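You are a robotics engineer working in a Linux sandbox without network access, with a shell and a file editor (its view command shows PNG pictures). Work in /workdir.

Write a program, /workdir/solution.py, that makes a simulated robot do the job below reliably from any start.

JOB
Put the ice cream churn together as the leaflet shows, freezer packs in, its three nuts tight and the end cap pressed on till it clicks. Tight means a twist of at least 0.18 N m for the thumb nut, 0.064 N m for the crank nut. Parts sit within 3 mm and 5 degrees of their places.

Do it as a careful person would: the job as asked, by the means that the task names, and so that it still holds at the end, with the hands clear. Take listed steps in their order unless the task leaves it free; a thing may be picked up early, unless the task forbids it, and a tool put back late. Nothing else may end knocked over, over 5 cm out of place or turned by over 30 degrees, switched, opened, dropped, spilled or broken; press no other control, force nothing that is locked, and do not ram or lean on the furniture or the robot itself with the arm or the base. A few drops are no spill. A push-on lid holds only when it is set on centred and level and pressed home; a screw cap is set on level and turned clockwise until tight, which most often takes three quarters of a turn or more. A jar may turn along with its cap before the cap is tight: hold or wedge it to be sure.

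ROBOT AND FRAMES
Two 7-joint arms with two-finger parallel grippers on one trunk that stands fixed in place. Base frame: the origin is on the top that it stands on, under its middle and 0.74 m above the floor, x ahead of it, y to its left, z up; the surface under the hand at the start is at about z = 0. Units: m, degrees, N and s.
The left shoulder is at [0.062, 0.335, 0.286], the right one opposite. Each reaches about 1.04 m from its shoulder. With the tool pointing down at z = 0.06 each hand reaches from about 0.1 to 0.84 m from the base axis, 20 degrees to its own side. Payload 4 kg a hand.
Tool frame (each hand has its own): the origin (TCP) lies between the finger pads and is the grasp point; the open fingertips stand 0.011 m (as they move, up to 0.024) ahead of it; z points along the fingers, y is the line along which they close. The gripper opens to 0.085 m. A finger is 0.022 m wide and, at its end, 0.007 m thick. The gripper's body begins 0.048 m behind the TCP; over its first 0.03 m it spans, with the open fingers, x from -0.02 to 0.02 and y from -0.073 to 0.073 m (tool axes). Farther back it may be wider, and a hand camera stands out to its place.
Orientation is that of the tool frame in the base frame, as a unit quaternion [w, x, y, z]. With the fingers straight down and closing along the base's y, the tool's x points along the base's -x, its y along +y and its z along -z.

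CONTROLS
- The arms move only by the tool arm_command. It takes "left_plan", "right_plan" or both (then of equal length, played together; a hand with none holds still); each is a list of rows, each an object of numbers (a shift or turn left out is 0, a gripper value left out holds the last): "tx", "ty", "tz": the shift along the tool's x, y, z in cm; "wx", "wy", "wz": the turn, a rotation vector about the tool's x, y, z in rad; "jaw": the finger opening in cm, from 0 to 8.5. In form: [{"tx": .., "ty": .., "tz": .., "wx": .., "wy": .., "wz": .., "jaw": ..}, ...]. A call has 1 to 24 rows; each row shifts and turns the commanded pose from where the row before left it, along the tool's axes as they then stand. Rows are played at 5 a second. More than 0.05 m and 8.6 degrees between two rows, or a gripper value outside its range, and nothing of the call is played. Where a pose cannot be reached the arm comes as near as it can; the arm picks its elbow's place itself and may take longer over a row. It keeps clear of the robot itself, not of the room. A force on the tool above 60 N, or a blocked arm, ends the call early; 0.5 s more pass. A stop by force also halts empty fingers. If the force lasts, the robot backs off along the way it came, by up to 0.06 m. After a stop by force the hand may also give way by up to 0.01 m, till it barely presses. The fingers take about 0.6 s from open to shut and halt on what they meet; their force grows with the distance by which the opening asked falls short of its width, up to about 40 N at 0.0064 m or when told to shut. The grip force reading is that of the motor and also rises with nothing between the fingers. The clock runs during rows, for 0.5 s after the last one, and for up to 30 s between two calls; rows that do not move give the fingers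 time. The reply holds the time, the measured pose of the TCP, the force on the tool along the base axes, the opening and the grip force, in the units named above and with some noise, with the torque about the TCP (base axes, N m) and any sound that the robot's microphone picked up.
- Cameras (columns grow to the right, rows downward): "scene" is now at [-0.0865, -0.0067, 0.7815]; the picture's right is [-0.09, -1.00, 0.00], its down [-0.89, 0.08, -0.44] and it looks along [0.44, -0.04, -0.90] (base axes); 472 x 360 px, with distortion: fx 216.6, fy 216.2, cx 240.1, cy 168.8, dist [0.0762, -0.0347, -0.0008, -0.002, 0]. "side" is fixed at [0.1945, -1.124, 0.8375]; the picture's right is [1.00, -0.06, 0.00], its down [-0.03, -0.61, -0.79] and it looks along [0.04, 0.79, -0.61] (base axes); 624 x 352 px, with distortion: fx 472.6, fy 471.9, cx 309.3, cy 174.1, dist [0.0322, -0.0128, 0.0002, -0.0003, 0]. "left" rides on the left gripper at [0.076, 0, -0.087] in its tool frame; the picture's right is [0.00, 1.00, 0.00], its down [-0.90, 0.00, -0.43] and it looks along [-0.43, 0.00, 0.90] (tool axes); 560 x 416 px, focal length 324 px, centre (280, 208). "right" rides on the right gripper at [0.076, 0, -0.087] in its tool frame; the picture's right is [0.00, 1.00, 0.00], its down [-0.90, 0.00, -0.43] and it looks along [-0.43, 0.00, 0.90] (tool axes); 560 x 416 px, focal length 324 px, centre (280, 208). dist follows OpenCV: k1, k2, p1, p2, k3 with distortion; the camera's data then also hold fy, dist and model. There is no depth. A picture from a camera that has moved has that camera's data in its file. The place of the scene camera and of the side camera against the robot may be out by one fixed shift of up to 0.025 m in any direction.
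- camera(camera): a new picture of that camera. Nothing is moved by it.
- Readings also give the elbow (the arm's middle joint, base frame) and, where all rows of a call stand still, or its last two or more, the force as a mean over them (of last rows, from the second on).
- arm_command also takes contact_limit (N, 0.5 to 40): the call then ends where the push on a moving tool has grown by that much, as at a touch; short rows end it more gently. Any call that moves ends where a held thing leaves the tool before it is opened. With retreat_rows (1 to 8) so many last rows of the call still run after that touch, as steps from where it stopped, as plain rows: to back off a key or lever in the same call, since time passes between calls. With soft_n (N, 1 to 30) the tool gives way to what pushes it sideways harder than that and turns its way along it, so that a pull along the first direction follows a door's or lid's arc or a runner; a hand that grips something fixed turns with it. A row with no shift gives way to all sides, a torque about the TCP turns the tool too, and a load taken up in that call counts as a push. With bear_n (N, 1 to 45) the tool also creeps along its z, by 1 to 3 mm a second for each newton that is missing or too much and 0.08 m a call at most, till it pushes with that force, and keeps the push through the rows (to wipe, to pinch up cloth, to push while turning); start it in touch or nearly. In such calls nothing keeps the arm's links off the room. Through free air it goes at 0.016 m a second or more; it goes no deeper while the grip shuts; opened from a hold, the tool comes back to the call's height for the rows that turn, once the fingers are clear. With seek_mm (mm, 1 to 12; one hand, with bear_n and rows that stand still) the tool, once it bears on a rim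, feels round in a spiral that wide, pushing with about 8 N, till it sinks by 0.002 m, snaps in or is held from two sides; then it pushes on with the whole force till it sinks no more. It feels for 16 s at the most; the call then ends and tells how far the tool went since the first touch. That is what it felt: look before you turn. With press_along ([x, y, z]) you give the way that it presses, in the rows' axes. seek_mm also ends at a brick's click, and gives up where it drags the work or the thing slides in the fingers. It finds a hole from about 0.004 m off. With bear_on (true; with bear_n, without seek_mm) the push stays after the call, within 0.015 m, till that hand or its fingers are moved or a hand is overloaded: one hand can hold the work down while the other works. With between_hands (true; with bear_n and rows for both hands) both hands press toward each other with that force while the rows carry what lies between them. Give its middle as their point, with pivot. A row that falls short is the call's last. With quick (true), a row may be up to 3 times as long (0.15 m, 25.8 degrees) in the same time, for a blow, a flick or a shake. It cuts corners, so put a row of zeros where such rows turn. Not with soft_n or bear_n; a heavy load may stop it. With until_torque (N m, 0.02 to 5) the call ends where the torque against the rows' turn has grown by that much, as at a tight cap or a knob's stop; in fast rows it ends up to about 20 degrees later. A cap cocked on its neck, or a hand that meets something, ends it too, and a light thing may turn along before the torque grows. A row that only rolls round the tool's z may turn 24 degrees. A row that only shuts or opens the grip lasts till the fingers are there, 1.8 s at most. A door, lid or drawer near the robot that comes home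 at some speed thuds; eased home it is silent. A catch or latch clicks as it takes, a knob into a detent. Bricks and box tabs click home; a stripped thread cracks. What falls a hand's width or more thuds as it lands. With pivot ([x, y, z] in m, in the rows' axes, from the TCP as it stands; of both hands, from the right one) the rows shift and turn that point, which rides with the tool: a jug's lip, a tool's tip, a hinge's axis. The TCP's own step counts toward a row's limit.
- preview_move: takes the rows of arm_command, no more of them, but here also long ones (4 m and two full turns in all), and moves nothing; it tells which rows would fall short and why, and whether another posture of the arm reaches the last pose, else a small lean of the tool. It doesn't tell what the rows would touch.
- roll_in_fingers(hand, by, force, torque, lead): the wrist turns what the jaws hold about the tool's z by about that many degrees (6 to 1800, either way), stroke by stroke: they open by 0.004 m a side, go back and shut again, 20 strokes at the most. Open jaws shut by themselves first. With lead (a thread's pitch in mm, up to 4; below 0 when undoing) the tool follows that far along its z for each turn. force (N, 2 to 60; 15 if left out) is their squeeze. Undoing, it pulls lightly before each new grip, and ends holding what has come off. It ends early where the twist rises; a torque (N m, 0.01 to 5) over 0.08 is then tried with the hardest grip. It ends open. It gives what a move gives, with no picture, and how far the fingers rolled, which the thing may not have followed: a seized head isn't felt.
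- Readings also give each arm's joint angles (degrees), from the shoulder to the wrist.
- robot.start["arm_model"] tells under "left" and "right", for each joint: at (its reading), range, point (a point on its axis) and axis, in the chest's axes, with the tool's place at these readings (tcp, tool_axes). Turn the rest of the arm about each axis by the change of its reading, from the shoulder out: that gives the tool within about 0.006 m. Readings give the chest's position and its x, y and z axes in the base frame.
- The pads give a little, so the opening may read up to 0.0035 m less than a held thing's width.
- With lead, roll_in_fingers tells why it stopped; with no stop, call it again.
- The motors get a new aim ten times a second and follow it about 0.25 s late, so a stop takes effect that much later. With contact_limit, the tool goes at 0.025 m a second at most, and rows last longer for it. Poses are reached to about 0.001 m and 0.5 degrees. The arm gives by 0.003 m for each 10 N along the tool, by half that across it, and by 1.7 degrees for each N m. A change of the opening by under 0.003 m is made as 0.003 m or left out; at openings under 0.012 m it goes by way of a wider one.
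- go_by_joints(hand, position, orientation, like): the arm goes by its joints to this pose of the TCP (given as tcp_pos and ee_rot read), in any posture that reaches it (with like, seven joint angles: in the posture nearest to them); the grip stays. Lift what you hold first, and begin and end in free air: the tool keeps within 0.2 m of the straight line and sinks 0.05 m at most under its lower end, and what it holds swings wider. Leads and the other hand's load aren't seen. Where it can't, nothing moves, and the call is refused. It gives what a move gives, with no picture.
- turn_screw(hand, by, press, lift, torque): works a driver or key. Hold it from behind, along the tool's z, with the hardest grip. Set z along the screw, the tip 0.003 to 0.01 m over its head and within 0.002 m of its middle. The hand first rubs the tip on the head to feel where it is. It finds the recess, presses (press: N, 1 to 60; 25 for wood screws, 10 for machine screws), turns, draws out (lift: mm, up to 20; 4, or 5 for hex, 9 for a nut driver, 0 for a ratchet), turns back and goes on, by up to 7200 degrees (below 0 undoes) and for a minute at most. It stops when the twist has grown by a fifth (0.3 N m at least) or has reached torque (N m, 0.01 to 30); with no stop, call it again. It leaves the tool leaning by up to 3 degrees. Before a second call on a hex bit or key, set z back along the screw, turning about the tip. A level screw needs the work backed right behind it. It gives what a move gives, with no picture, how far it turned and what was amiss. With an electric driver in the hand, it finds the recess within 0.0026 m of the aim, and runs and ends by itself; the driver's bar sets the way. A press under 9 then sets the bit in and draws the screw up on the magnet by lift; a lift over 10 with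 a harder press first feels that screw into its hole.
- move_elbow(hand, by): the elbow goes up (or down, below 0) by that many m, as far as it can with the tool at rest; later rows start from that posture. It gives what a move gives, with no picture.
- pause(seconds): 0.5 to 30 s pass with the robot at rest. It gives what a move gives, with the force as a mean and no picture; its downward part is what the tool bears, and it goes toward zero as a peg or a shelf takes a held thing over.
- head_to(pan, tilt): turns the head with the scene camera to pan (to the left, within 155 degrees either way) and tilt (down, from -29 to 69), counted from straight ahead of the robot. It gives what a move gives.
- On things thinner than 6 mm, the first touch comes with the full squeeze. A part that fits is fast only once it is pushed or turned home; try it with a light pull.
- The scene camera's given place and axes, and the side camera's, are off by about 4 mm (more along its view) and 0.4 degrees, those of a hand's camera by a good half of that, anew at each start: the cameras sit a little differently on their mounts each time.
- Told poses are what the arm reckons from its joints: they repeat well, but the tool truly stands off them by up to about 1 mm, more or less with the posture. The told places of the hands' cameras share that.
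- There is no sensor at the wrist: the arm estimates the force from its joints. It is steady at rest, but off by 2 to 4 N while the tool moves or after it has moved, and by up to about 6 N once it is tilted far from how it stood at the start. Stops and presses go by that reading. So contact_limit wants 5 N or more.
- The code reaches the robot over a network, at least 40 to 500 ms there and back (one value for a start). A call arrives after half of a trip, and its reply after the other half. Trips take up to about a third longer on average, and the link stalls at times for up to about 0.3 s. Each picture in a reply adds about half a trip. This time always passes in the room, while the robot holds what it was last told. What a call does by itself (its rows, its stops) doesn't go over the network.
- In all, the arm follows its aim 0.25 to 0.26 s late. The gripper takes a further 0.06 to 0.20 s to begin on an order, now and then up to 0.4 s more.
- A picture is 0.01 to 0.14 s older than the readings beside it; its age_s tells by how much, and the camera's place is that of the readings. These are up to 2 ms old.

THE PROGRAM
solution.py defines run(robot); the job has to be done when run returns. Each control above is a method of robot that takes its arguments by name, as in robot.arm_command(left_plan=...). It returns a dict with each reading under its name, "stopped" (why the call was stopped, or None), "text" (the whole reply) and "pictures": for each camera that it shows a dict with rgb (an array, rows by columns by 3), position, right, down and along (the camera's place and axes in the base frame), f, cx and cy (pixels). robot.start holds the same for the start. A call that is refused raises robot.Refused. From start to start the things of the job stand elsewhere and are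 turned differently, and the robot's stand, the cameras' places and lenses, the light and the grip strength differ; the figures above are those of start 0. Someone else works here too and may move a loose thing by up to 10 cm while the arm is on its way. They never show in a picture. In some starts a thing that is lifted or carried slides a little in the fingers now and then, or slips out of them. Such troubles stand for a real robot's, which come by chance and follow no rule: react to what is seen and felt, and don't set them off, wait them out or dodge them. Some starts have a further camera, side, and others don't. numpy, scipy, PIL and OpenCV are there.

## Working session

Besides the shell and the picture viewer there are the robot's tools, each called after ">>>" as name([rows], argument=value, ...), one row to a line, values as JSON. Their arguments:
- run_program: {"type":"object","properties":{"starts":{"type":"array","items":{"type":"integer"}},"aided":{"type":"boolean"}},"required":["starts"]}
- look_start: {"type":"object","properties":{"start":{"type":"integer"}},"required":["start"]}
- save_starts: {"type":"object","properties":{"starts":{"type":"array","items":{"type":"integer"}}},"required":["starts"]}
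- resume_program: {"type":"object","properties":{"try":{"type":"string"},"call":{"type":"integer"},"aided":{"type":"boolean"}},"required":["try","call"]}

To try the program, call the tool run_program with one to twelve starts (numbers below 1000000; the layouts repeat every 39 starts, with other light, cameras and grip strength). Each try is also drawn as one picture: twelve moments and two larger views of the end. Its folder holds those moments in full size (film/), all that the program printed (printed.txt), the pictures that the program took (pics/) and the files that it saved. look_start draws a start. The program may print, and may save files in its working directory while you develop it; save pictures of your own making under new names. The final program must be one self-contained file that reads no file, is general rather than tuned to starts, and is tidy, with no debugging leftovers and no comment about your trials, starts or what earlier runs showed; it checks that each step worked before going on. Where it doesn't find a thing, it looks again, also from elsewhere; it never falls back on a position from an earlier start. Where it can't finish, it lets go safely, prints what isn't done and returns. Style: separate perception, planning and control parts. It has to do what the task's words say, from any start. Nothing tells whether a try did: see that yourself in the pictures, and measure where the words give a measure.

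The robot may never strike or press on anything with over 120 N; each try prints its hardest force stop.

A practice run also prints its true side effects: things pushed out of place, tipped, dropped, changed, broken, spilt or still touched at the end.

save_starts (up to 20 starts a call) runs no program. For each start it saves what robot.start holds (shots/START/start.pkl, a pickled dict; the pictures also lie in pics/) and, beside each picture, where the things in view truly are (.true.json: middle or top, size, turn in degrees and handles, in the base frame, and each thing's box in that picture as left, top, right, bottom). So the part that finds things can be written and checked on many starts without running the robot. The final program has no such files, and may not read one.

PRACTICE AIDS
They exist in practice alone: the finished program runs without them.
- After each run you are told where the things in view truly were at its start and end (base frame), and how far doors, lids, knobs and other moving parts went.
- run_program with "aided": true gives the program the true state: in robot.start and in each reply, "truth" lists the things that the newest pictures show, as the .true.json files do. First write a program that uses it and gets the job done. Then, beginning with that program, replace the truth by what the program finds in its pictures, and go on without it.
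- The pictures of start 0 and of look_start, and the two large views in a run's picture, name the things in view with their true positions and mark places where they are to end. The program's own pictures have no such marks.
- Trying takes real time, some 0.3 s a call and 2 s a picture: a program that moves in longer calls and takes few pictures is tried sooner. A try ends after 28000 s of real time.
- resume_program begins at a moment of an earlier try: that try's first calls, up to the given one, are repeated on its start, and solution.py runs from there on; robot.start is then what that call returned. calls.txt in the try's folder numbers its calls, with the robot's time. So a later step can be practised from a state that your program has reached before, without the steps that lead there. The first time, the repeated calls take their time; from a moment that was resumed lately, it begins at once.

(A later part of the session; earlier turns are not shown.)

```bash
cd /workdir; cat src/80_job.py
```

```text
# ======================================================================================
# The job
# ======================================================================================

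# The leaflet's steps in their order.
SEATS = (Seat(CAN, TUB, shift(z=FLOOR), 9, 140),
         Seat(SHAFT, CAN, shift(z=5), 13, 135, SQUARE),
         *(Seat(PADDLE, SHAFT, shift(z=z), 180 - z, 205 - z, SQUARE, drop=93 - z, aside=35)
           for z in (18, 46, 74)),
         Seat(LID, CAN, shift(z=112), 67, 95, aside=55),
         *(Seat(PACK, TUB, sleeve @ shift(z=FLOOR), 23, 160, ACROSS) for sleeve in SLEEVES),
         Seat(BRIDGE, TUB, shift(z=149.5), 47, 80, ALONG),
         *(Seat(THUMB_NUT, TUB, stud @ shift(z=157.3), 10.7, 50, twist=0.22) for stud in STUDS),
         Seat(BUSHING, BRIDGE, shift(z=-0.3), 48, 75, aside=20),
         Seat(CRANK, SHAFT, shift(z=150), 30, 60, SQUARE, aside=20),
         Seat(GRIP, CRANK, CRANK_PIN @ shift(z=7.7), 56, 80, aside=20),
         Seat(CRANK_NUT, CRANK, shift(z=17.5), 12.5, 63, twist=0.09),
         Seat(CAP, CRANK, CRANK_PIN @ shift(z=54), 10, 45))

# How far the parts that carry others can stand off their seats: slide, lift, lean and spin.
PLAY = {CAN: (1.5 * MM, 0.01 * MM, 0.01, 0.01), SHAFT: (1.5 * MM, 0.01 * MM, 0.01, 5),
        BRIDGE: (1.5 * MM, 0.01 * MM, 0.01, 2), CRANK: (1.2 * MM, 0.3 * MM, 1, 5)}


class Job(Worker):
    """The assembly of the churn."""

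    def __init__(self, robot):
        super().__init__(robot)
        self.churn = []

    def built(self, kind):
        return next(thing for thing in self.churn if thing.kind is kind)

    def loose(self, kind):
        return [thing for thing in self.scene.all_of(kind) if thing not in self.churn]

    def prepared(self, seat):
        """A seat bound to its carrier, with the arms and the turns that can serve it."""
        seat = replace(seat, parent=self.built(seat.carrier))
        if seat.kind is CRANK:
            holds = {yaw: cheapest(self.planner.steadying(arm, seat.pose @ turn("z", yaw))
                                   for arm in self.arms) for yaw in seat.yaws}
            best = cheapest(holds.values())
            seat.yaws = tuple(yaw for yaw, hold in holds.items()
                              if not best or (hold and hold.cost < best.cost + 3))
        if seat.kind is CRANK_NUT:
            holds = [self.planner.steadying(arm, seat.parent.pose) for arm in self.arms]
            best = cheapest(holds)
            seat.arms = tuple(arm for arm, hold in zip(self.arms, holds)
                              if hold and hold.cost < best.cost + 4)
        seat.arms = self.planner.finishers(seat)
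        if not seat.arms:
            raise Trouble(f"the place of the {seat.kind.name} is out of reach")
        return seat

    def move_with(self, thing, pose):
        """Give a part of the churn a new pose; all that rides on it moves along."""
        motion = pose @ np.linalg.inv(thing.pose)
        riders = [part for part, seat in zip(self.churn[1:], SEATS)
                  if thing.kind is TUB or seat.carrier is thing.kind is CRANK]
        for part in [thing, *riders]:
            part.pose = motion @ part.pose

    def refit(self, arm, view, thing, spread, pose=None):
        """Fit a part of the churn to a view of a hand, starting from its own or from a given pose."""
        other = self.other(arm)
        blockers = [part.body for part in self.churn if part is not thing]
        blockers.append((gripper_shape(round(2 * other.opening / MM)), other.pose))
        if arm.load:
            blockers.append((arm.load.thing.kind.shape, view.tool @ arm.load.in_hand))
        return fit_shape(thing.kind.shape, thing.pose if pose is None else pose, [view], spread,
                         blockers)

    def track_tub(self, arm, view):
        """Measure the tub; returns whether it was seen."""
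        fit = self.refit(arm, view, self.churn[0], freedom(3 * MM, 0.01 * MM, 0.01, 2))
        if fit.support > 0.55:
            self.move_with(self.churn[0], fit.pose)
        return fit.support > 0.55

    def track_carriers(self, arm, view):
        """Measure the parts that carry others; the crank may have turned by any angle."""
        for thing in [thing for thing in self.churn if thing.kind in PLAY]:
            spread = freedom(*PLAY[thing.kind])
            fit = self.refit(arm, view, thing, spread)
            if thing.kind is CRANK and fit.support < 0.55:
                fit = max((self.refit(arm, view, thing, spread, thing.pose @ turn("z", yaw))
                           for yaw in range(0, 360, 12)),
                          key=lambda fit: fit.support * (fit.count > 60))
            if fit.support > 0.55 and fit.count > 25:
                self.move_with(thing, fit.pose)

    def find_tub_again(self, arm):
        """The tub has been moved: look for it from above."""
        tub = self.churn[0]
        views = self.overlook(arm, tub.pose[:3, 3])
        known, self.scene.things = self.scene.things, [
            thing for thing in self.scene.things if thing not in self.churn]
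        found = self.scene.find(TUB, views, tub.middle, 0.25)
        self.scene.things = known
        if found and found.score > Scene.SURE:
            flip = 180 * (found.pose[:3, 0] @ tub.pose[:3, 0] < 0)
            self.move_with(tub, found.pose @ turn("z", flip))

    def hover(self, arm, seat, goal):
        """Bring the part in a hand over its seat, and measure both from there."""
        tool = raised(seat.nearest(goal), seat.goals.rise) @ inverse(arm.load.in_hand)
        spot = shift(*-seat.aside * MM * unit(tool[:3, 0] * [1, 1, 0])) @ tool
        if arm.kinematics.solve(spot) is None or self.planner.route(arm, spot) is None:
            spot = tool
        with self.on_trial(arm, raised(tool, -seat.goals.rise)):
            self.travel(arm, spot)
        view = self.look(arm)
        self.check_load(arm, view)
        seen = self.track_tub(arm, view)
        self.track_carriers(arm, view)
        return seen

    @staticmethod
    def over_seat(arm, seat, height):
        """The pose of the tool that holds its part at a height over the place of release."""
        return raised(seat.nearest(arm.part), height) @ inverse(arm.load.in_hand)

    @staticmethod
    def shortfall(arm, seat):
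        return arm.part[2, 3] - seat.nearest(arm.part)[2, 3]

    def lower(self, arm, seat):
        """Lower the part in a hand till it touches; returns whether it got to where it should."""
        entry = (seat.entry - seat.drop) * MM
        stages = [(entry + 0.012, 0.005), (entry + 0.003, 0.003), (min(entry, 0.012) - 0.004, 0.004),
                  (0 if seat.drop else -0.007, 0.002)]
        touched = any(arm.feel(self.over_seat(arm, seat, height), pace) for height, pace in stages
                      if height < self.shortfall(arm, seat))
        left = 8.8 if seat.twist else 2.5
        return (touched or seat.drop) and self.shortfall(arm, seat) < left * MM

    def insert(self, arm, seat, goal):
        """Bring the part in a hand into its seat; one that catches is measured anew and felt in."""
        for seek in (0, 3, 6):
            if not self.hover(arm, seat, goal):
                self.find_tub_again(arm)
                continue
            goal = seat.nearest(arm.part)
            arm.glide(self.over_seat(arm, seat, seat.goals.rise))
            if self.lower(arm, seat):
                return
            if seek and self.shortfall(arm, seat) > 0:
                before = arm.pose
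                arm.press(9, seek_mm=seek)
                if before[2, 3] - arm.pose[2, 3] > 1.5 * MM and self.lower(arm, seat):
                    return
            arm.feel(raised(arm.pose, seat.goals.rise - self.shortfall(arm, seat)))
        raise Trouble(f"the {seat.kind.name} does not go into its place")

    def measure(self, arm, seat, thing, lift):
        """Fit a part that has been let go at its seat, or within about lift of its height."""
        view = self.look(arm)
        self.track_tub(arm, view)
        self.track_carriers(arm, view)
        spread = freedom(1.5 * MM, lift, 2, 2 if thing.kind.turns else 0.01)
        return self.refit(arm, view, thing, spread, seat.place(thing.pose))

    def has_dropped_in(self, arm, seat):
        """Whether a part that has just slipped out of a hand has fallen into its seat."""
        thing = arm.lost
        if np.linalg.norm((thing.pose - seat.pose)[:2, 3]) > 0.008:
            return False
        arm.feel(raised(arm.pose, max(0.05 - seat.height(thing.pose), 0.02)))
        arm.set_jaw(0.05)
        fit = self.measure(arm, seat, thing, 4 * MM)
        if fit.support < 0.58 or seat.height(fit.pose) > (9.5 if seat.twist else 3.5) * MM:
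            return False
        thing.pose, arm.lost = fit.pose, None
        self.scene.things.append(thing)
        return True

    @staticmethod
    def plumb(arm, point):
        """The hand's pose made upright and brought to a point."""
        return make_pose((levelled(arm.pose @ OVER) @ OVER)[:3, :3], point)

    def recentre(self, arm, seat, nut, height):
        """Set the open fingers round a nut again, which may have dragged the tub along."""
        hold = nut.kind.holds[0]
        if arm.opening < hold.width * MM:
            self.scene.things.remove(nut)
            arm.lost = nut
            raise Trouble(f"the {nut.kind.name} has fallen off")
        self.track_tub(arm, self.look(arm))
        nut.pose = raised(seat.pose, height)
        arm.feel(self.plumb(arm, nut.pose[:3, 3] + grasp_pose(hold, 0, 0)[2, 3] * UP))

    def screw(self, arm, seat, nut):
        """Turn a nut that rests on its thread down till it is tight; one that jams is backed off."""
        start, turned, jams = seat.height(nut.pose), 0, 0
        for _ in range(12):
            rolled, tight = arm.roll(540, seat.twist)
            turned += rolled
            down = turned / 360 * THREAD > 0.8 * THREAD_LENGTH
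            jams = (jams + 1) * (tight and not down)
            if jams == 2:
                turned, jams = max(turned + arm.roll(-400, 2 * seat.twist)[0], 0), 0
            self.recentre(arm, seat, nut, max(start - turned / 360 * THREAD, 0) * (not down))
            if tight and down:
                arm.roll(60, 1.35 * seat.twist)
                return
        raise Failure(f"the {nut.kind.name} does not get tight")

    @contextmanager
    def crank_held(self, arm):
        """The crank would turn along with its nut, so the other hand forks its grip."""
        for attempt in range(3):
            hold = self.planner.steadying(arm, self.built(CRANK).pose)
            if hold is None:
                raise Trouble("the crank cannot be held")
            try:
                with self.on_trial(hold.arm, hold.tool):
                    hold.arm.set_jaw(hold.opening)
                    self.travel(hold.arm, hold.standoff)
                    self.close_on(hold)
                break
            except Trouble:
                if attempt == 2:
                    raise
        hold.arm.set_jaw(hold.arm.opening + 3.2 * MM)
        try:
            yield
        finally:
            hold.arm.set_jaw(hold.opening)
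            hold.arm.glide(hold.standoff)

    def tighten(self, arm, seat, nut):
        """Make a nut tight that has been set on its thread."""
        if arm.load:
            self.check_load(arm, self.look(arm))
            if max(tilt_of(arm.part), 180 - tilt_of(arm.pose)) > 6:
                arm.feel(raised(arm.pose, 0.04))
                raise Trouble(f"the {nut.kind.name} sits askew")
        with self.crank_held(arm) if seat.kind is CRANK_NUT else nullcontext():
            if arm.load:
                nut.pose, arm.load = arm.part, None
                self.scene.things.append(nut)
            try:
                self.screw(arm, seat, nut)
            except Trouble as trouble:
                raise trouble if arm.lost else Failure(trouble)

    def snap_on(self, arm, seat, cap):
        """Press the cap onto its pin till it clicks: in the fingers first, then with their tips."""
        if arm.load:
            for force in (20, 32):
                if not arm.heard_click:
                    arm.press(force)
            self.let_go(arm, seat.pose)
        top = seat.pose[:3, 3] + (cap.kind.shape.high[2] + fingertip(0)) * UP
        for force in (32, 45, 45, None):
            arm.glide(self.plumb(arm, top + 0.012 * UP))
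            if arm.heard_click:
                return
            if force:
                arm.set_jaw(0)
                arm.feel(self.plumb(arm, top - 0.006 * UP), 0.002)
                arm.press(force)
        raise Failure("the end cap does not click")

    def install(self, seat):
        """Fetch a part, fit it, fasten it, draw the hand back and look at the result."""
        if not self.loose(seat.kind):
            self.search(seat.kind)
        arm, goal = self.fetch(self.loose(seat.kind), seat)
        thing, arm.heard_click = arm.load.thing, False
        try:
            self.insert(arm, seat, goal)
        except Trouble:
            if not (arm.lost and self.has_dropped_in(arm, seat)):
                raise
        if seat.twist:
            self.tighten(arm, seat, thing)
        elif seat.kind is CAP:
            self.snap_on(arm, seat, thing)
        elif arm.load:
            if seat.kind is LID:
                arm.press(20)
            self.let_go(arm, seat.place(arm.part))
        self.churn.append(thing)
        arm.glide(raised(arm.pose, 0.05))
        self.confirm(arm, seat, thing)

    def confirm(self, arm, seat, thing):
        """A part that is seen to stand off its seat counts as loose again."""
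        fit = self.measure(arm, seat, thing, 3 * MM)
        fastened = seat.twist or seat.kind is CAP
        if not fastened and fit.support > 0.65 and fit.count > 60 and seat.height(fit.pose) > 4 * MM:
            thing.pose = fit.pose
            self.churn.remove(thing)
            raise Trouble(f"the {thing.kind.name} is not down in its place")

    def persist(self, action, attempts):
        """Try an action, and after trouble put things in order and try again."""
        for attempt in range(attempts):
            try:
                self.recover()
                return action()
            except Trouble:
                if attempt == attempts - 1:
                    raise

    def begin(self):
        self.take_stock()
        if not self.scene.all_of(TUB):
            raise Trouble("the tub is nowhere to be seen")
        self.churn = self.scene.all_of(TUB)

    def install_next(self, count):
        """Fit the next part, unless the churn already has count parts."""
        if len(self.churn) < count:
            self.install(self.prepared(SEATS[len(self.churn) - 1]))

    def assemble(self):
        if not self.churn:
            self.persist(self.begin, 2)
        while len(self.churn) <= len(SEATS):
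            self.persist(partial(self.install_next, len(self.churn) + 1), 8)

    def withdraw(self):
        """Put down what is held and take both hands away."""
        for arm in self.arms:
            arm.lost = None
        for arm in self.arms:
            self.persist(lambda: self.park(arm), 3)


def run(robot):
    job = Job(robot)
    try:
        job.assemble()
    except Exception as trouble:
        undone = [seat.kind.name for seat in SEATS[max(len(job.churn) - 1, 0):]]
        print(f"Stopped, because {trouble}. Not fitted: {', '.join(undone)}.")
    try:
        job.withdraw()
    except Trouble as trouble:
        print(f"The hands are not clear, because {trouble}.")
```

```bash
cd /workdir; cat src/25_parts.py src/55_space.py
```

```text
# ======================================================================================
# The parts of the churn, each drawn upright on its origin, and the things around them
# ======================================================================================

FLOOR = 12.0
SLEEVES = [turn("z", angle) @ shift(62.5) for angle in (45, 135, 225, 315)]
STUDS = [shift(104), shift(-104)]
CRANK_PIN = shift(70)
BOARD = 8.0
STAND = shift(122, -90)
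THREAD, THREAD_LENGTH = 1 * MM, 6 * MM


def draw_tub():
    shape = Shape().lathe([(0, 0), (85.4, 0), (93, 126), (83.8, 126), (80.4, FLOOR), (0, FLOOR)],
                          sides=64)
    shape.lathe([(48.7, FLOOR), (48.7, 20.5), (44.6, 20.5), (44.6, FLOOR)], sides=48, smooth=(0, 3))
    for sleeve in SLEEVES:
        shape.tube((13.3, 30.6), (11.4, 28.4), FLOOR, 35, sleeve)
    for stud, angle in zip(STUDS, (0, 180)):
        shape.lathe([(9.1, 126), (9.1, 150), (0, 150)], stud)
        shape.lathe([(3, 150), (3, 167), (2, 168), (0, 168)], stud, sides=16, smooth=(1,))
        shape.prism([(89, 100), (115.2, 120), (115.2, 126), (89, 126)], -12.9, 12.9,
                    turn("z", angle) @ turn("x", 90))
    return shape.finish(1.5)


def draw_can():
    shape = Shape().lathe([(0, 0), (43, 0), (44, 1), (44, 118), (41.7, 118), (41.7, 4), (0, 4)],
                          sides=48, smooth=(1, 5))
    return shape.lathe([(8, 4), (8, 17), (4.5, 17), (4.5, 4)], smooth=(0,)).finish(1.2)


def draw_shaft():
    shape = Shape().lathe([(0, 0), (3, 0), (4, 1.5), (4, 14.5)], sides=16, smooth=(2, 3))
    shape.lathe([(0, 14.5), (10, 14.5), (10, 17.5), (0, 17.5)])
    shape.box((4, 4), 17.5, 166).box((3.2, 3.2), 169.3, 169.4)
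    return shape.lathe([(3, 169.4), (3, 179), (1.9, 180), (0, 180)], sides=16,
                       smooth=(0, 1)).finish(0.8)


def draw_paddle():
    shape = Shape().tube((9, 9), (5.3, 5.3), 0, 28)
    for angle in (0, 90, 180, 270):
        shape.box((14.5, 1.6), 1.5, 19.4, turn("z", angle) @ shift(23.5))
    return shape.finish(0.8)


def draw_lid():
    return Shape().lathe([(6.3, 6), (36.1, 6), (36.1, 0), (38.9, 0), (40.7, 1.8), (40.7, 6),
                          (46, 6), (46, 9), (14, 9), (14, 22), (6.9, 22), (6.3, 21), (6.3, 6)],
                         sides=48, smooth=(12,)).finish(1)


def draw_pack():
    shape = Shape().box((26.5, 9.9), 0.5, 95.3)
    shape.edges = []
    corners = np.array(list(itertools.product((-25.3, 25.3), (-8.7, 8.7), (1.7, 94.1)))) * MM
    shape.walls += [(a, b, 1.7 * MM, 1.7 * MM) for a, b in itertools.combinations(corners, 2)
                    if np.count_nonzero(a - b) == 1]
    return shape.lathe([(8.45, 95.8), (8.45, 109), (7.5, 110), (0, 110)], smooth=(1,)).finish(1)


def draw_bridge():
    end = [(104 + 13 * np.cos(t), 13 * np.sin(t)) for t in np.linspace(0.1, 2.26, 10)]
    ring = [(19 * np.cos(t), 19 * np.sin(t)) for t in np.linspace(0.74, 1.47, 5)]
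    half = end + ring + [(-x, y) for x, y in (end + ring)[::-1]]
    shape = Shape().prism(half + [(x, -y) for x, y in half[::-1]], 0, 8, smooth=True)
    for hole, radius in zip([np.eye(4), *STUDS], (9.3, 5, 5)):
        shape.lathe([(radius, 8)], hole)
    return shape.finish(1)


def draw_collar(hole, neck, shoulder, radius, height):
    return Shape().lathe([(hole, 0), (neck, 0), (neck, shoulder), (radius, shoulder),
                          (radius, height), (hole, height), (hole, 0)], smooth=(6,)).finish(0.7)


def draw_crank():
    shape = Shape().tube((11.3, 11.3), (4.55, 4.55), 0, 16).box((33.5, 8), 0, 8, shift(44.8))
    return shape.lathe([(4, 8), (4, 56), (3.6, 56), (3.6, 63), (2.55, 64), (0, 64)], CRANK_PIN,
                       sides=16, smooth=(2, 3)).finish(0.8)


def draw_grip():
    return Shape().lathe([(5.1, 0), (9.9, 0), (11.7, 15), (11.7, 30), (9.9, 45), (5.6, 45),
                          (5.1, 44), (5.1, 0)], smooth=(2, 3, 7)).finish(0.7)


def draw_dome(hole, radius, shoulder, top, height):
    return Shape().lathe([(hole, 0), (radius, 0), (radius, shoulder), (top, height),
                          (0, height)]).finish(0.6)


def draw_pack_board():
    shape = Shape().box((150, 135), 0, BOARD)
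    for x in (-120, -60, 0, 60):
        shape.tube((15, 32), (12.4, 29), BOARD, 33, shift(x, -90))
    return shape.lathe([(12, BOARD), (12, 25.5), (5, 25.5)], STAND).finish(2)


def draw_bridge_board():
    shape = Shape().box((150, 140), 0, BOARD)
    for x in (-55, 55):
        shape.box((4, 24), BOARD, 18, shift(x, 110))
    return shape.finish(2)


def draw_leaflet():
    return Shape().prism([(0, 0), (286, 0), (143, 259)], -210.5, 210.5, turn("x", 90)).finish(3)


def draw_lugs():
    shape = Shape()
    for stud in STUDS:
        shape.box((11, 12.9), 120, 126, stud).lathe([(9.1, 126), (9.1, 150)], stud)
    return shape.finish(3)


@dataclass(frozen=True)
class Hold:
    """A place to grip a part (mm): the fingers close along one of the azimuths about its z.

    They reach depth below the point, and may lean by up to slant when the part is fitted;
    a hold without a slant only serves to stand the part up.
    """

    point: tuple
    width: float
    depth: float
    slant: float = None
    azimuths: tuple = tuple(range(0, 360, 15))


@dataclass(eq=False)
class Kind:
    """A sort of thing: how it looks, how it may lie and where it is gripped.

    turns is the order of its symmetry about z (0 if round), patch the piece of it that has the
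    colour, and perches the heights, besides table and board, at which it may be laid out.
    """

    name: str
    shape: Shape
    colour: str
    turns: int = 0
    count: int = 1
    rests: tuple = ()
    holds: tuple = ()
    patch: Shape = None
    perches: tuple = ()
    loose: bool = True

    def __post_init__(self):
        self.patch = self.patch or self.shape
        self.rests = (np.eye(4), *self.rests)


ON_SIDE, ON_END, OVER = turn("x", 90), turn("y", 90), turn("x", 180)
TUMBLED = (turn("x", 25), turn("x", 52), ON_SIDE, OVER)
SQUARE, ACROSS, ALONG = (0, 90, 180, 270), (90, 270), (0, 180)

TUB = Kind("tub", draw_tub(), "red", 2, patch=draw_lugs())
CAN = Kind("can", draw_can(), "grey", patch=Shape().lathe([(44, 117), (44, 118)]).finish(3),
           holds=tuple(Hold(tuple(108 * UP + 42.85 * heading_vector(angle)), 4, 10, 20,
                            (angle, angle + 180)) for angle in range(0, 360, 30)))
SHAFT = Kind("shaft", draw_shaft(), "pale", 4, rests=(turn("x", 92),), perches=(11,),
             holds=(Hold((0, 0, 155), 8, 12, 60, SQUARE),))
PADDLE = Kind("paddle", draw_paddle(), "pale", 4, 3, (OVER,),
              (Hold((0, 0, 24), 18, 3.5, 20, SQUARE),))
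LID = Kind("lid", draw_lid(), "red", rests=(turn("x", 160),),
           holds=(Hold((0, 0, 16), 28, 5.5, 20),))
PACK = Kind("freezer pack", draw_pack(), "blue", 2, 4,
            (ON_SIDE, ON_END, turn("x", 45), turn("y", 45)),
            (Hold((0, 0, 103), 16.9, 6, 20),
             *(Hold((0, 0, z), width, 12, None, azimuths) for z in (80, 55, 30, 8)
               for width, azimuths in ((20.8, ACROSS), (54, ALONG)))),
            Shape().box((27, 10.4), 0, 95.8).finish(3))
BRIDGE = Kind("bridge", draw_bridge(), "red", 2, perches=(18,),
              holds=(Hold((0, 0, 4), 38, 7, 38, ACROSS),))
THUMB_NUT = Kind("thumb nut", draw_collar(3.7, 8.1, 4, 12.8, 14), "yellow", 0, 2, TUMBLED,
                 (Hold((0, 0, 9), 26, 6, 0),))
BUSHING = Kind("bushing", draw_collar(6, 9, 8.2, 14, 18), "pale", 0, 1, TUMBLED,
               (Hold((0, 0, 13.5), 28, 4, 30),))
CRANK = Kind("crank", draw_crank(), "pale", 1,
             rests=tuple(turn("x", angle) for angle in (20, -20, 92, -92)),
             holds=(Hold((0, 0, 9), 22.4, 6.5, 30, ACROSS), Hold((70, 0, 36), 7.8, 12)))
GRIP = Kind("crank grip", draw_grip(), "brown", rests=(ON_SIDE,),
            holds=(Hold((0, 0, 27), 23.4, 11, 60), Hold((0, 0, 38), 22.6, 4), Hold((0, 0, 8), 22.6, 18)))
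CRANK_NUT = Kind("crank nut", draw_dome(3, 12.6, 13.2, 10.75, 17.3), "green", 0, 1, TUMBLED,
                 (Hold((0, 0, 8), 25.6, 5, 0),))
CAP = Kind("end cap", draw_dome(3, 8.82, 11, 5.96, 14.2), "black", 0, 1, TUMBLED,
           (Hold((0, 0, 7), 18.1, 4.5, 0), Hold((0, 0, 5), 18.1, 18)))
PACK_BOARD = Kind("pack board", draw_pack_board(), "plywood", 1, loose=False)
BRIDGE_BOARD = Kind("bridge board", draw_bridge_board(), "plywood", 1, loose=False)
LEAFLET = Kind("leaflet", draw_leaflet(), "print", 2, loose=False)
BOARDS = (PACK_BOARD, BRIDGE_BOARD)
SEARCH_ORDER = (TUB, LEAFLET, PACK_BOARD, BRIDGE_BOARD, CAN, PACK, LID, BRIDGE, SHAFT, THUMB_NUT,
                CRANK_NUT, PADDLE, CRANK, BUSHING, GRIP, CAP)


# ======================================================================================
# Planning: room for a hand, its load and its arm
# ======================================================================================

class Solid:
    """A union of convex bodies whose distance from points can be told."""

    FAR = 0.03

    def __init__(self, hulls):
        planes = [np.unique(ConvexHull(hull).equations.round(5), axis=0) for hull in hulls]
        self.starts = np.cumsum([0] + [len(group) for group in planes[:-1]])
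        self.planes = np.concatenate(planes).astype(np.float32)
        self.corners = np.concatenate(hulls)
        self.low, self.high = self.corners.min(0) - self.FAR, self.corners.max(0) + self.FAR

    def distance(self, pose, points):
        local = apply(inverse(pose), points).astype(np.float32)
        local = local[((local > self.low) & (local < self.high)).all(1)]
        heights = self.planes[:, :3] @ local.T + self.planes[:, 3:]
        return float(np.maximum.reduceat(heights, self.starts).min(initial=self.FAR))


@lru_cache(maxsize=None)
def hand_solid(millimetres):
    return Solid(hand_hulls(millimetres * MM))


@lru_cache(maxsize=None)
def part_solid(kind):
    return Solid([kind.shape.corners])


def scattered(hull, count=400):
    """Points on the surface of a convex body."""
    faces = hull[ConvexHull(hull).simplices]
    weights = np.random.default_rng(0).dirichlet((1, 1, 1), count)
    return np.r_[hull, np.einsum("nk,nkj->nj", weights, faces[np.arange(count) % len(faces)])]


class Space:
    """The things round an arm as points, dense near a focus, and the floor under them."""

    def __init__(self, scene, things, fixtures, focus=None):
        self.scene, self.wall = scene, scene.wall
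        groups = [*fixtures, *map(scattered, scene.clutter)]
        for thing in things:
            groups.append(apply(thing.pose, thing.kind.shape.coarse))
            if focus is not None:
                fine = apply(thing.pose, thing.kind.shape.fine)
                groups.append(fine[np.linalg.norm(fine - focus, axis=1) < 0.09])
        points = np.concatenate(groups)
        self.points = points[points[:, 2] > (BOARD + 1) * MM]
        self.tall = self.points[self.points[:, 2] > 0.2]
        if focus is not None:
            self.points = self.points[np.linalg.norm(self.points - focus, axis=1) < 0.5]

    def floor_room(self, solid, pose):
        corners = apply(pose, solid.corners)
        corners = corners[corners[:, 2] < corners[:, 2].min() + BOARD * MM]
        around = 3 * MM * np.array([(1, 0, 0), (-1, 0, 0), (0, 1, 0), (0, -1, 0)])
        return (corners[:, 2] - self.scene.floor(corners + around[:, None])).min()

    def wall_room(self, solid, pose):
        return self.wall - (solid.corners @ pose[0, :3]).max() - pose[0, 3]

    def hand_room(self, tool, opening):
        hand = hand_solid(round(opening / MM))
        return min(hand.distance(tool, self.points), self.wall_room(hand, tool))

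    def arm_room(self, kinematics, joints):
        """Distance of the upper arm's outer part and of the forearm from the tall things."""
        elbow, wrist, _ = kinematics.forward(joints)
        rooms = []
        for a, b in ((0.6 * kinematics.shoulder + 0.4 * elbow, elbow), (elbow, wrist)):
            along = np.clip((self.tall - a) @ (b - a) / ((b - a) @ (b - a)), 0, 1)
            rooms.append(np.linalg.norm(self.tall - a - along[:, None] * (b - a), axis=1).min())
        return min(*rooms, self.wall - max(wrist[0], elbow[0])) - LINK_RADIUS

    def room(self, kinematics, joints, opening, load):
        """The least room of the hand, the arm and a load (kind, pose in the tool frame)."""
        tool = kinematics.forward(joints)[2]
        bodies = [(hand_solid(round(opening / MM)), tool)]
        if load:
            bodies.append((part_solid(load[0]), tool @ load[1]))
        rooms = [min(solid.distance(pose, self.points), self.floor_room(solid, pose),
                     self.wall_room(solid, pose)) for solid, pose in bodies]
        return min(*rooms, 4 * self.arm_room(kinematics, joints))

    def passable(self, kinematics, path, opening, load, room):
        """Whether a path keeps some room; with none asked for, it may lead out of a tight spot."""
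        need = room or -np.inf
        for joints in path:
            here = self.room(kinematics, joints, opening, load)
            if here < need:
                return False
            need = room or min(max(need, here - 1.5 * MM), 2 * MM)
        return True


def joint_path(start, end):
    return np.linspace(start, end, int(abs(end - start)[:6].max() / 3 + abs(end - start)[6] / 12) + 2)


def hops(kinematics, start, end):
    """A move of the joints, cut up so that the tool keeps near a straight line in each piece."""
    path = np.array([kinematics.forward(joints)[2][:3, 3] for joints in np.linspace(start, end, 9)])
    line = np.linspace(path[0], path[-1], 9)
    if np.linalg.norm(path - line, axis=1).max() < 0.13 and \
            path[:, 2].min() > line[:, 2].min() - 0.035:
        return [end]
    middle = (start + end) / 2
    return hops(kinematics, start, middle) + hops(kinematics, middle, end)


class Router:
    """Finds ways for an arm: straight up, across by the joints and straight down again."""

    TOP = 0.5

    def __init__(self, space, kinematics, opening, load):
        self.space, self.kinematics, self.opening, self.load = space, kinematics, opening, load

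    def is_free(self, a, b, room):
        return self.space.passable(self.kinematics, joint_path(a, b), self.opening, self.load, room)

    def rises(self, joints, least=0.0):
        """Postures on the hand's way straight up, as (height, joints), from a least rise on."""
        tool = self.kinematics.forward(joints)[2]
        room = min(self.space.hand_room(tool, self.opening), 0.003) - 0.002
        found = [(tool[2, 3], joints)]
        for rise in np.arange(0.03, self.TOP - tool[2, 3], 0.03):
            above = self.kinematics.solve(raised(tool, rise), found[-1][1])
            if above is None or abs(above - found[-1][1]).max() > 60 or self.space.hand_room(
                    raised(tool, rise), self.opening) < room:
                break
            found.append((tool[2, 3] + rise, above))
        return found[min(round(least / 0.03), len(found) - 1):]

    def across(self, starts, ends, room):
        """The lowest free move between two columns of postures, or None."""
        tried = set()
        for height in sorted(height for height, _ in starts + ends):
            pair = tuple(max(sum(z <= height for z, _ in column) - 1, 0) for column in (starts, ends))
            stops = [starts[pair[0]][1], ends[pair[1]][1]]
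            if pair not in tried and self.is_free(*stops, room):
                return stops
            tried.add(pair)
        return None

    def climb(self, column, room):
        """A free move from a column of postures to one high above the table, or None."""
        foot = self.kinematics.shoulder * [1, 1, 0]
        angle = bearing(self.kinematics.forward(column[0][1])[2][:3, 3] - foot)
        for (_, low), aside, reach in itertools.product(column, (0, 30, -30), (0.33, 0.45)):
            place = foot + reach * heading_vector(angle + aside) + 0.42 * UP
            high = self.kinematics.solve(shift(*place) @ pointing(angle + aside))
            if high is not None and self.is_free(low, high := np.r_[high[:6], low[6]], room):
                return [low, high]
        return None

    def route(self, joints, target, least=0.0):
        """The posture to rise to and those to swing through toward a target, or None."""
        end = self.kinematics.solve(target)
        if end is None or self.space.hand_room(target, self.opening) < 0:
            return None
        starts, ends = self.rises(joints, least), self.rises(end, least)
        for room in (0.02, 0.008, 0.002, 0):
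            stops = self.across(starts, ends, room)
            if not stops and (out := self.climb(starts, room)) and (back := self.climb(ends, room)):
                stops = out + back[::-1] if self.is_free(out[1], back[1], room) else None
            if stops:
                return stops[0], [hop for a, b in zip(stops, stops[1:])
                                  for hop in hops(self.kinematics, a, b)]
        return None
```

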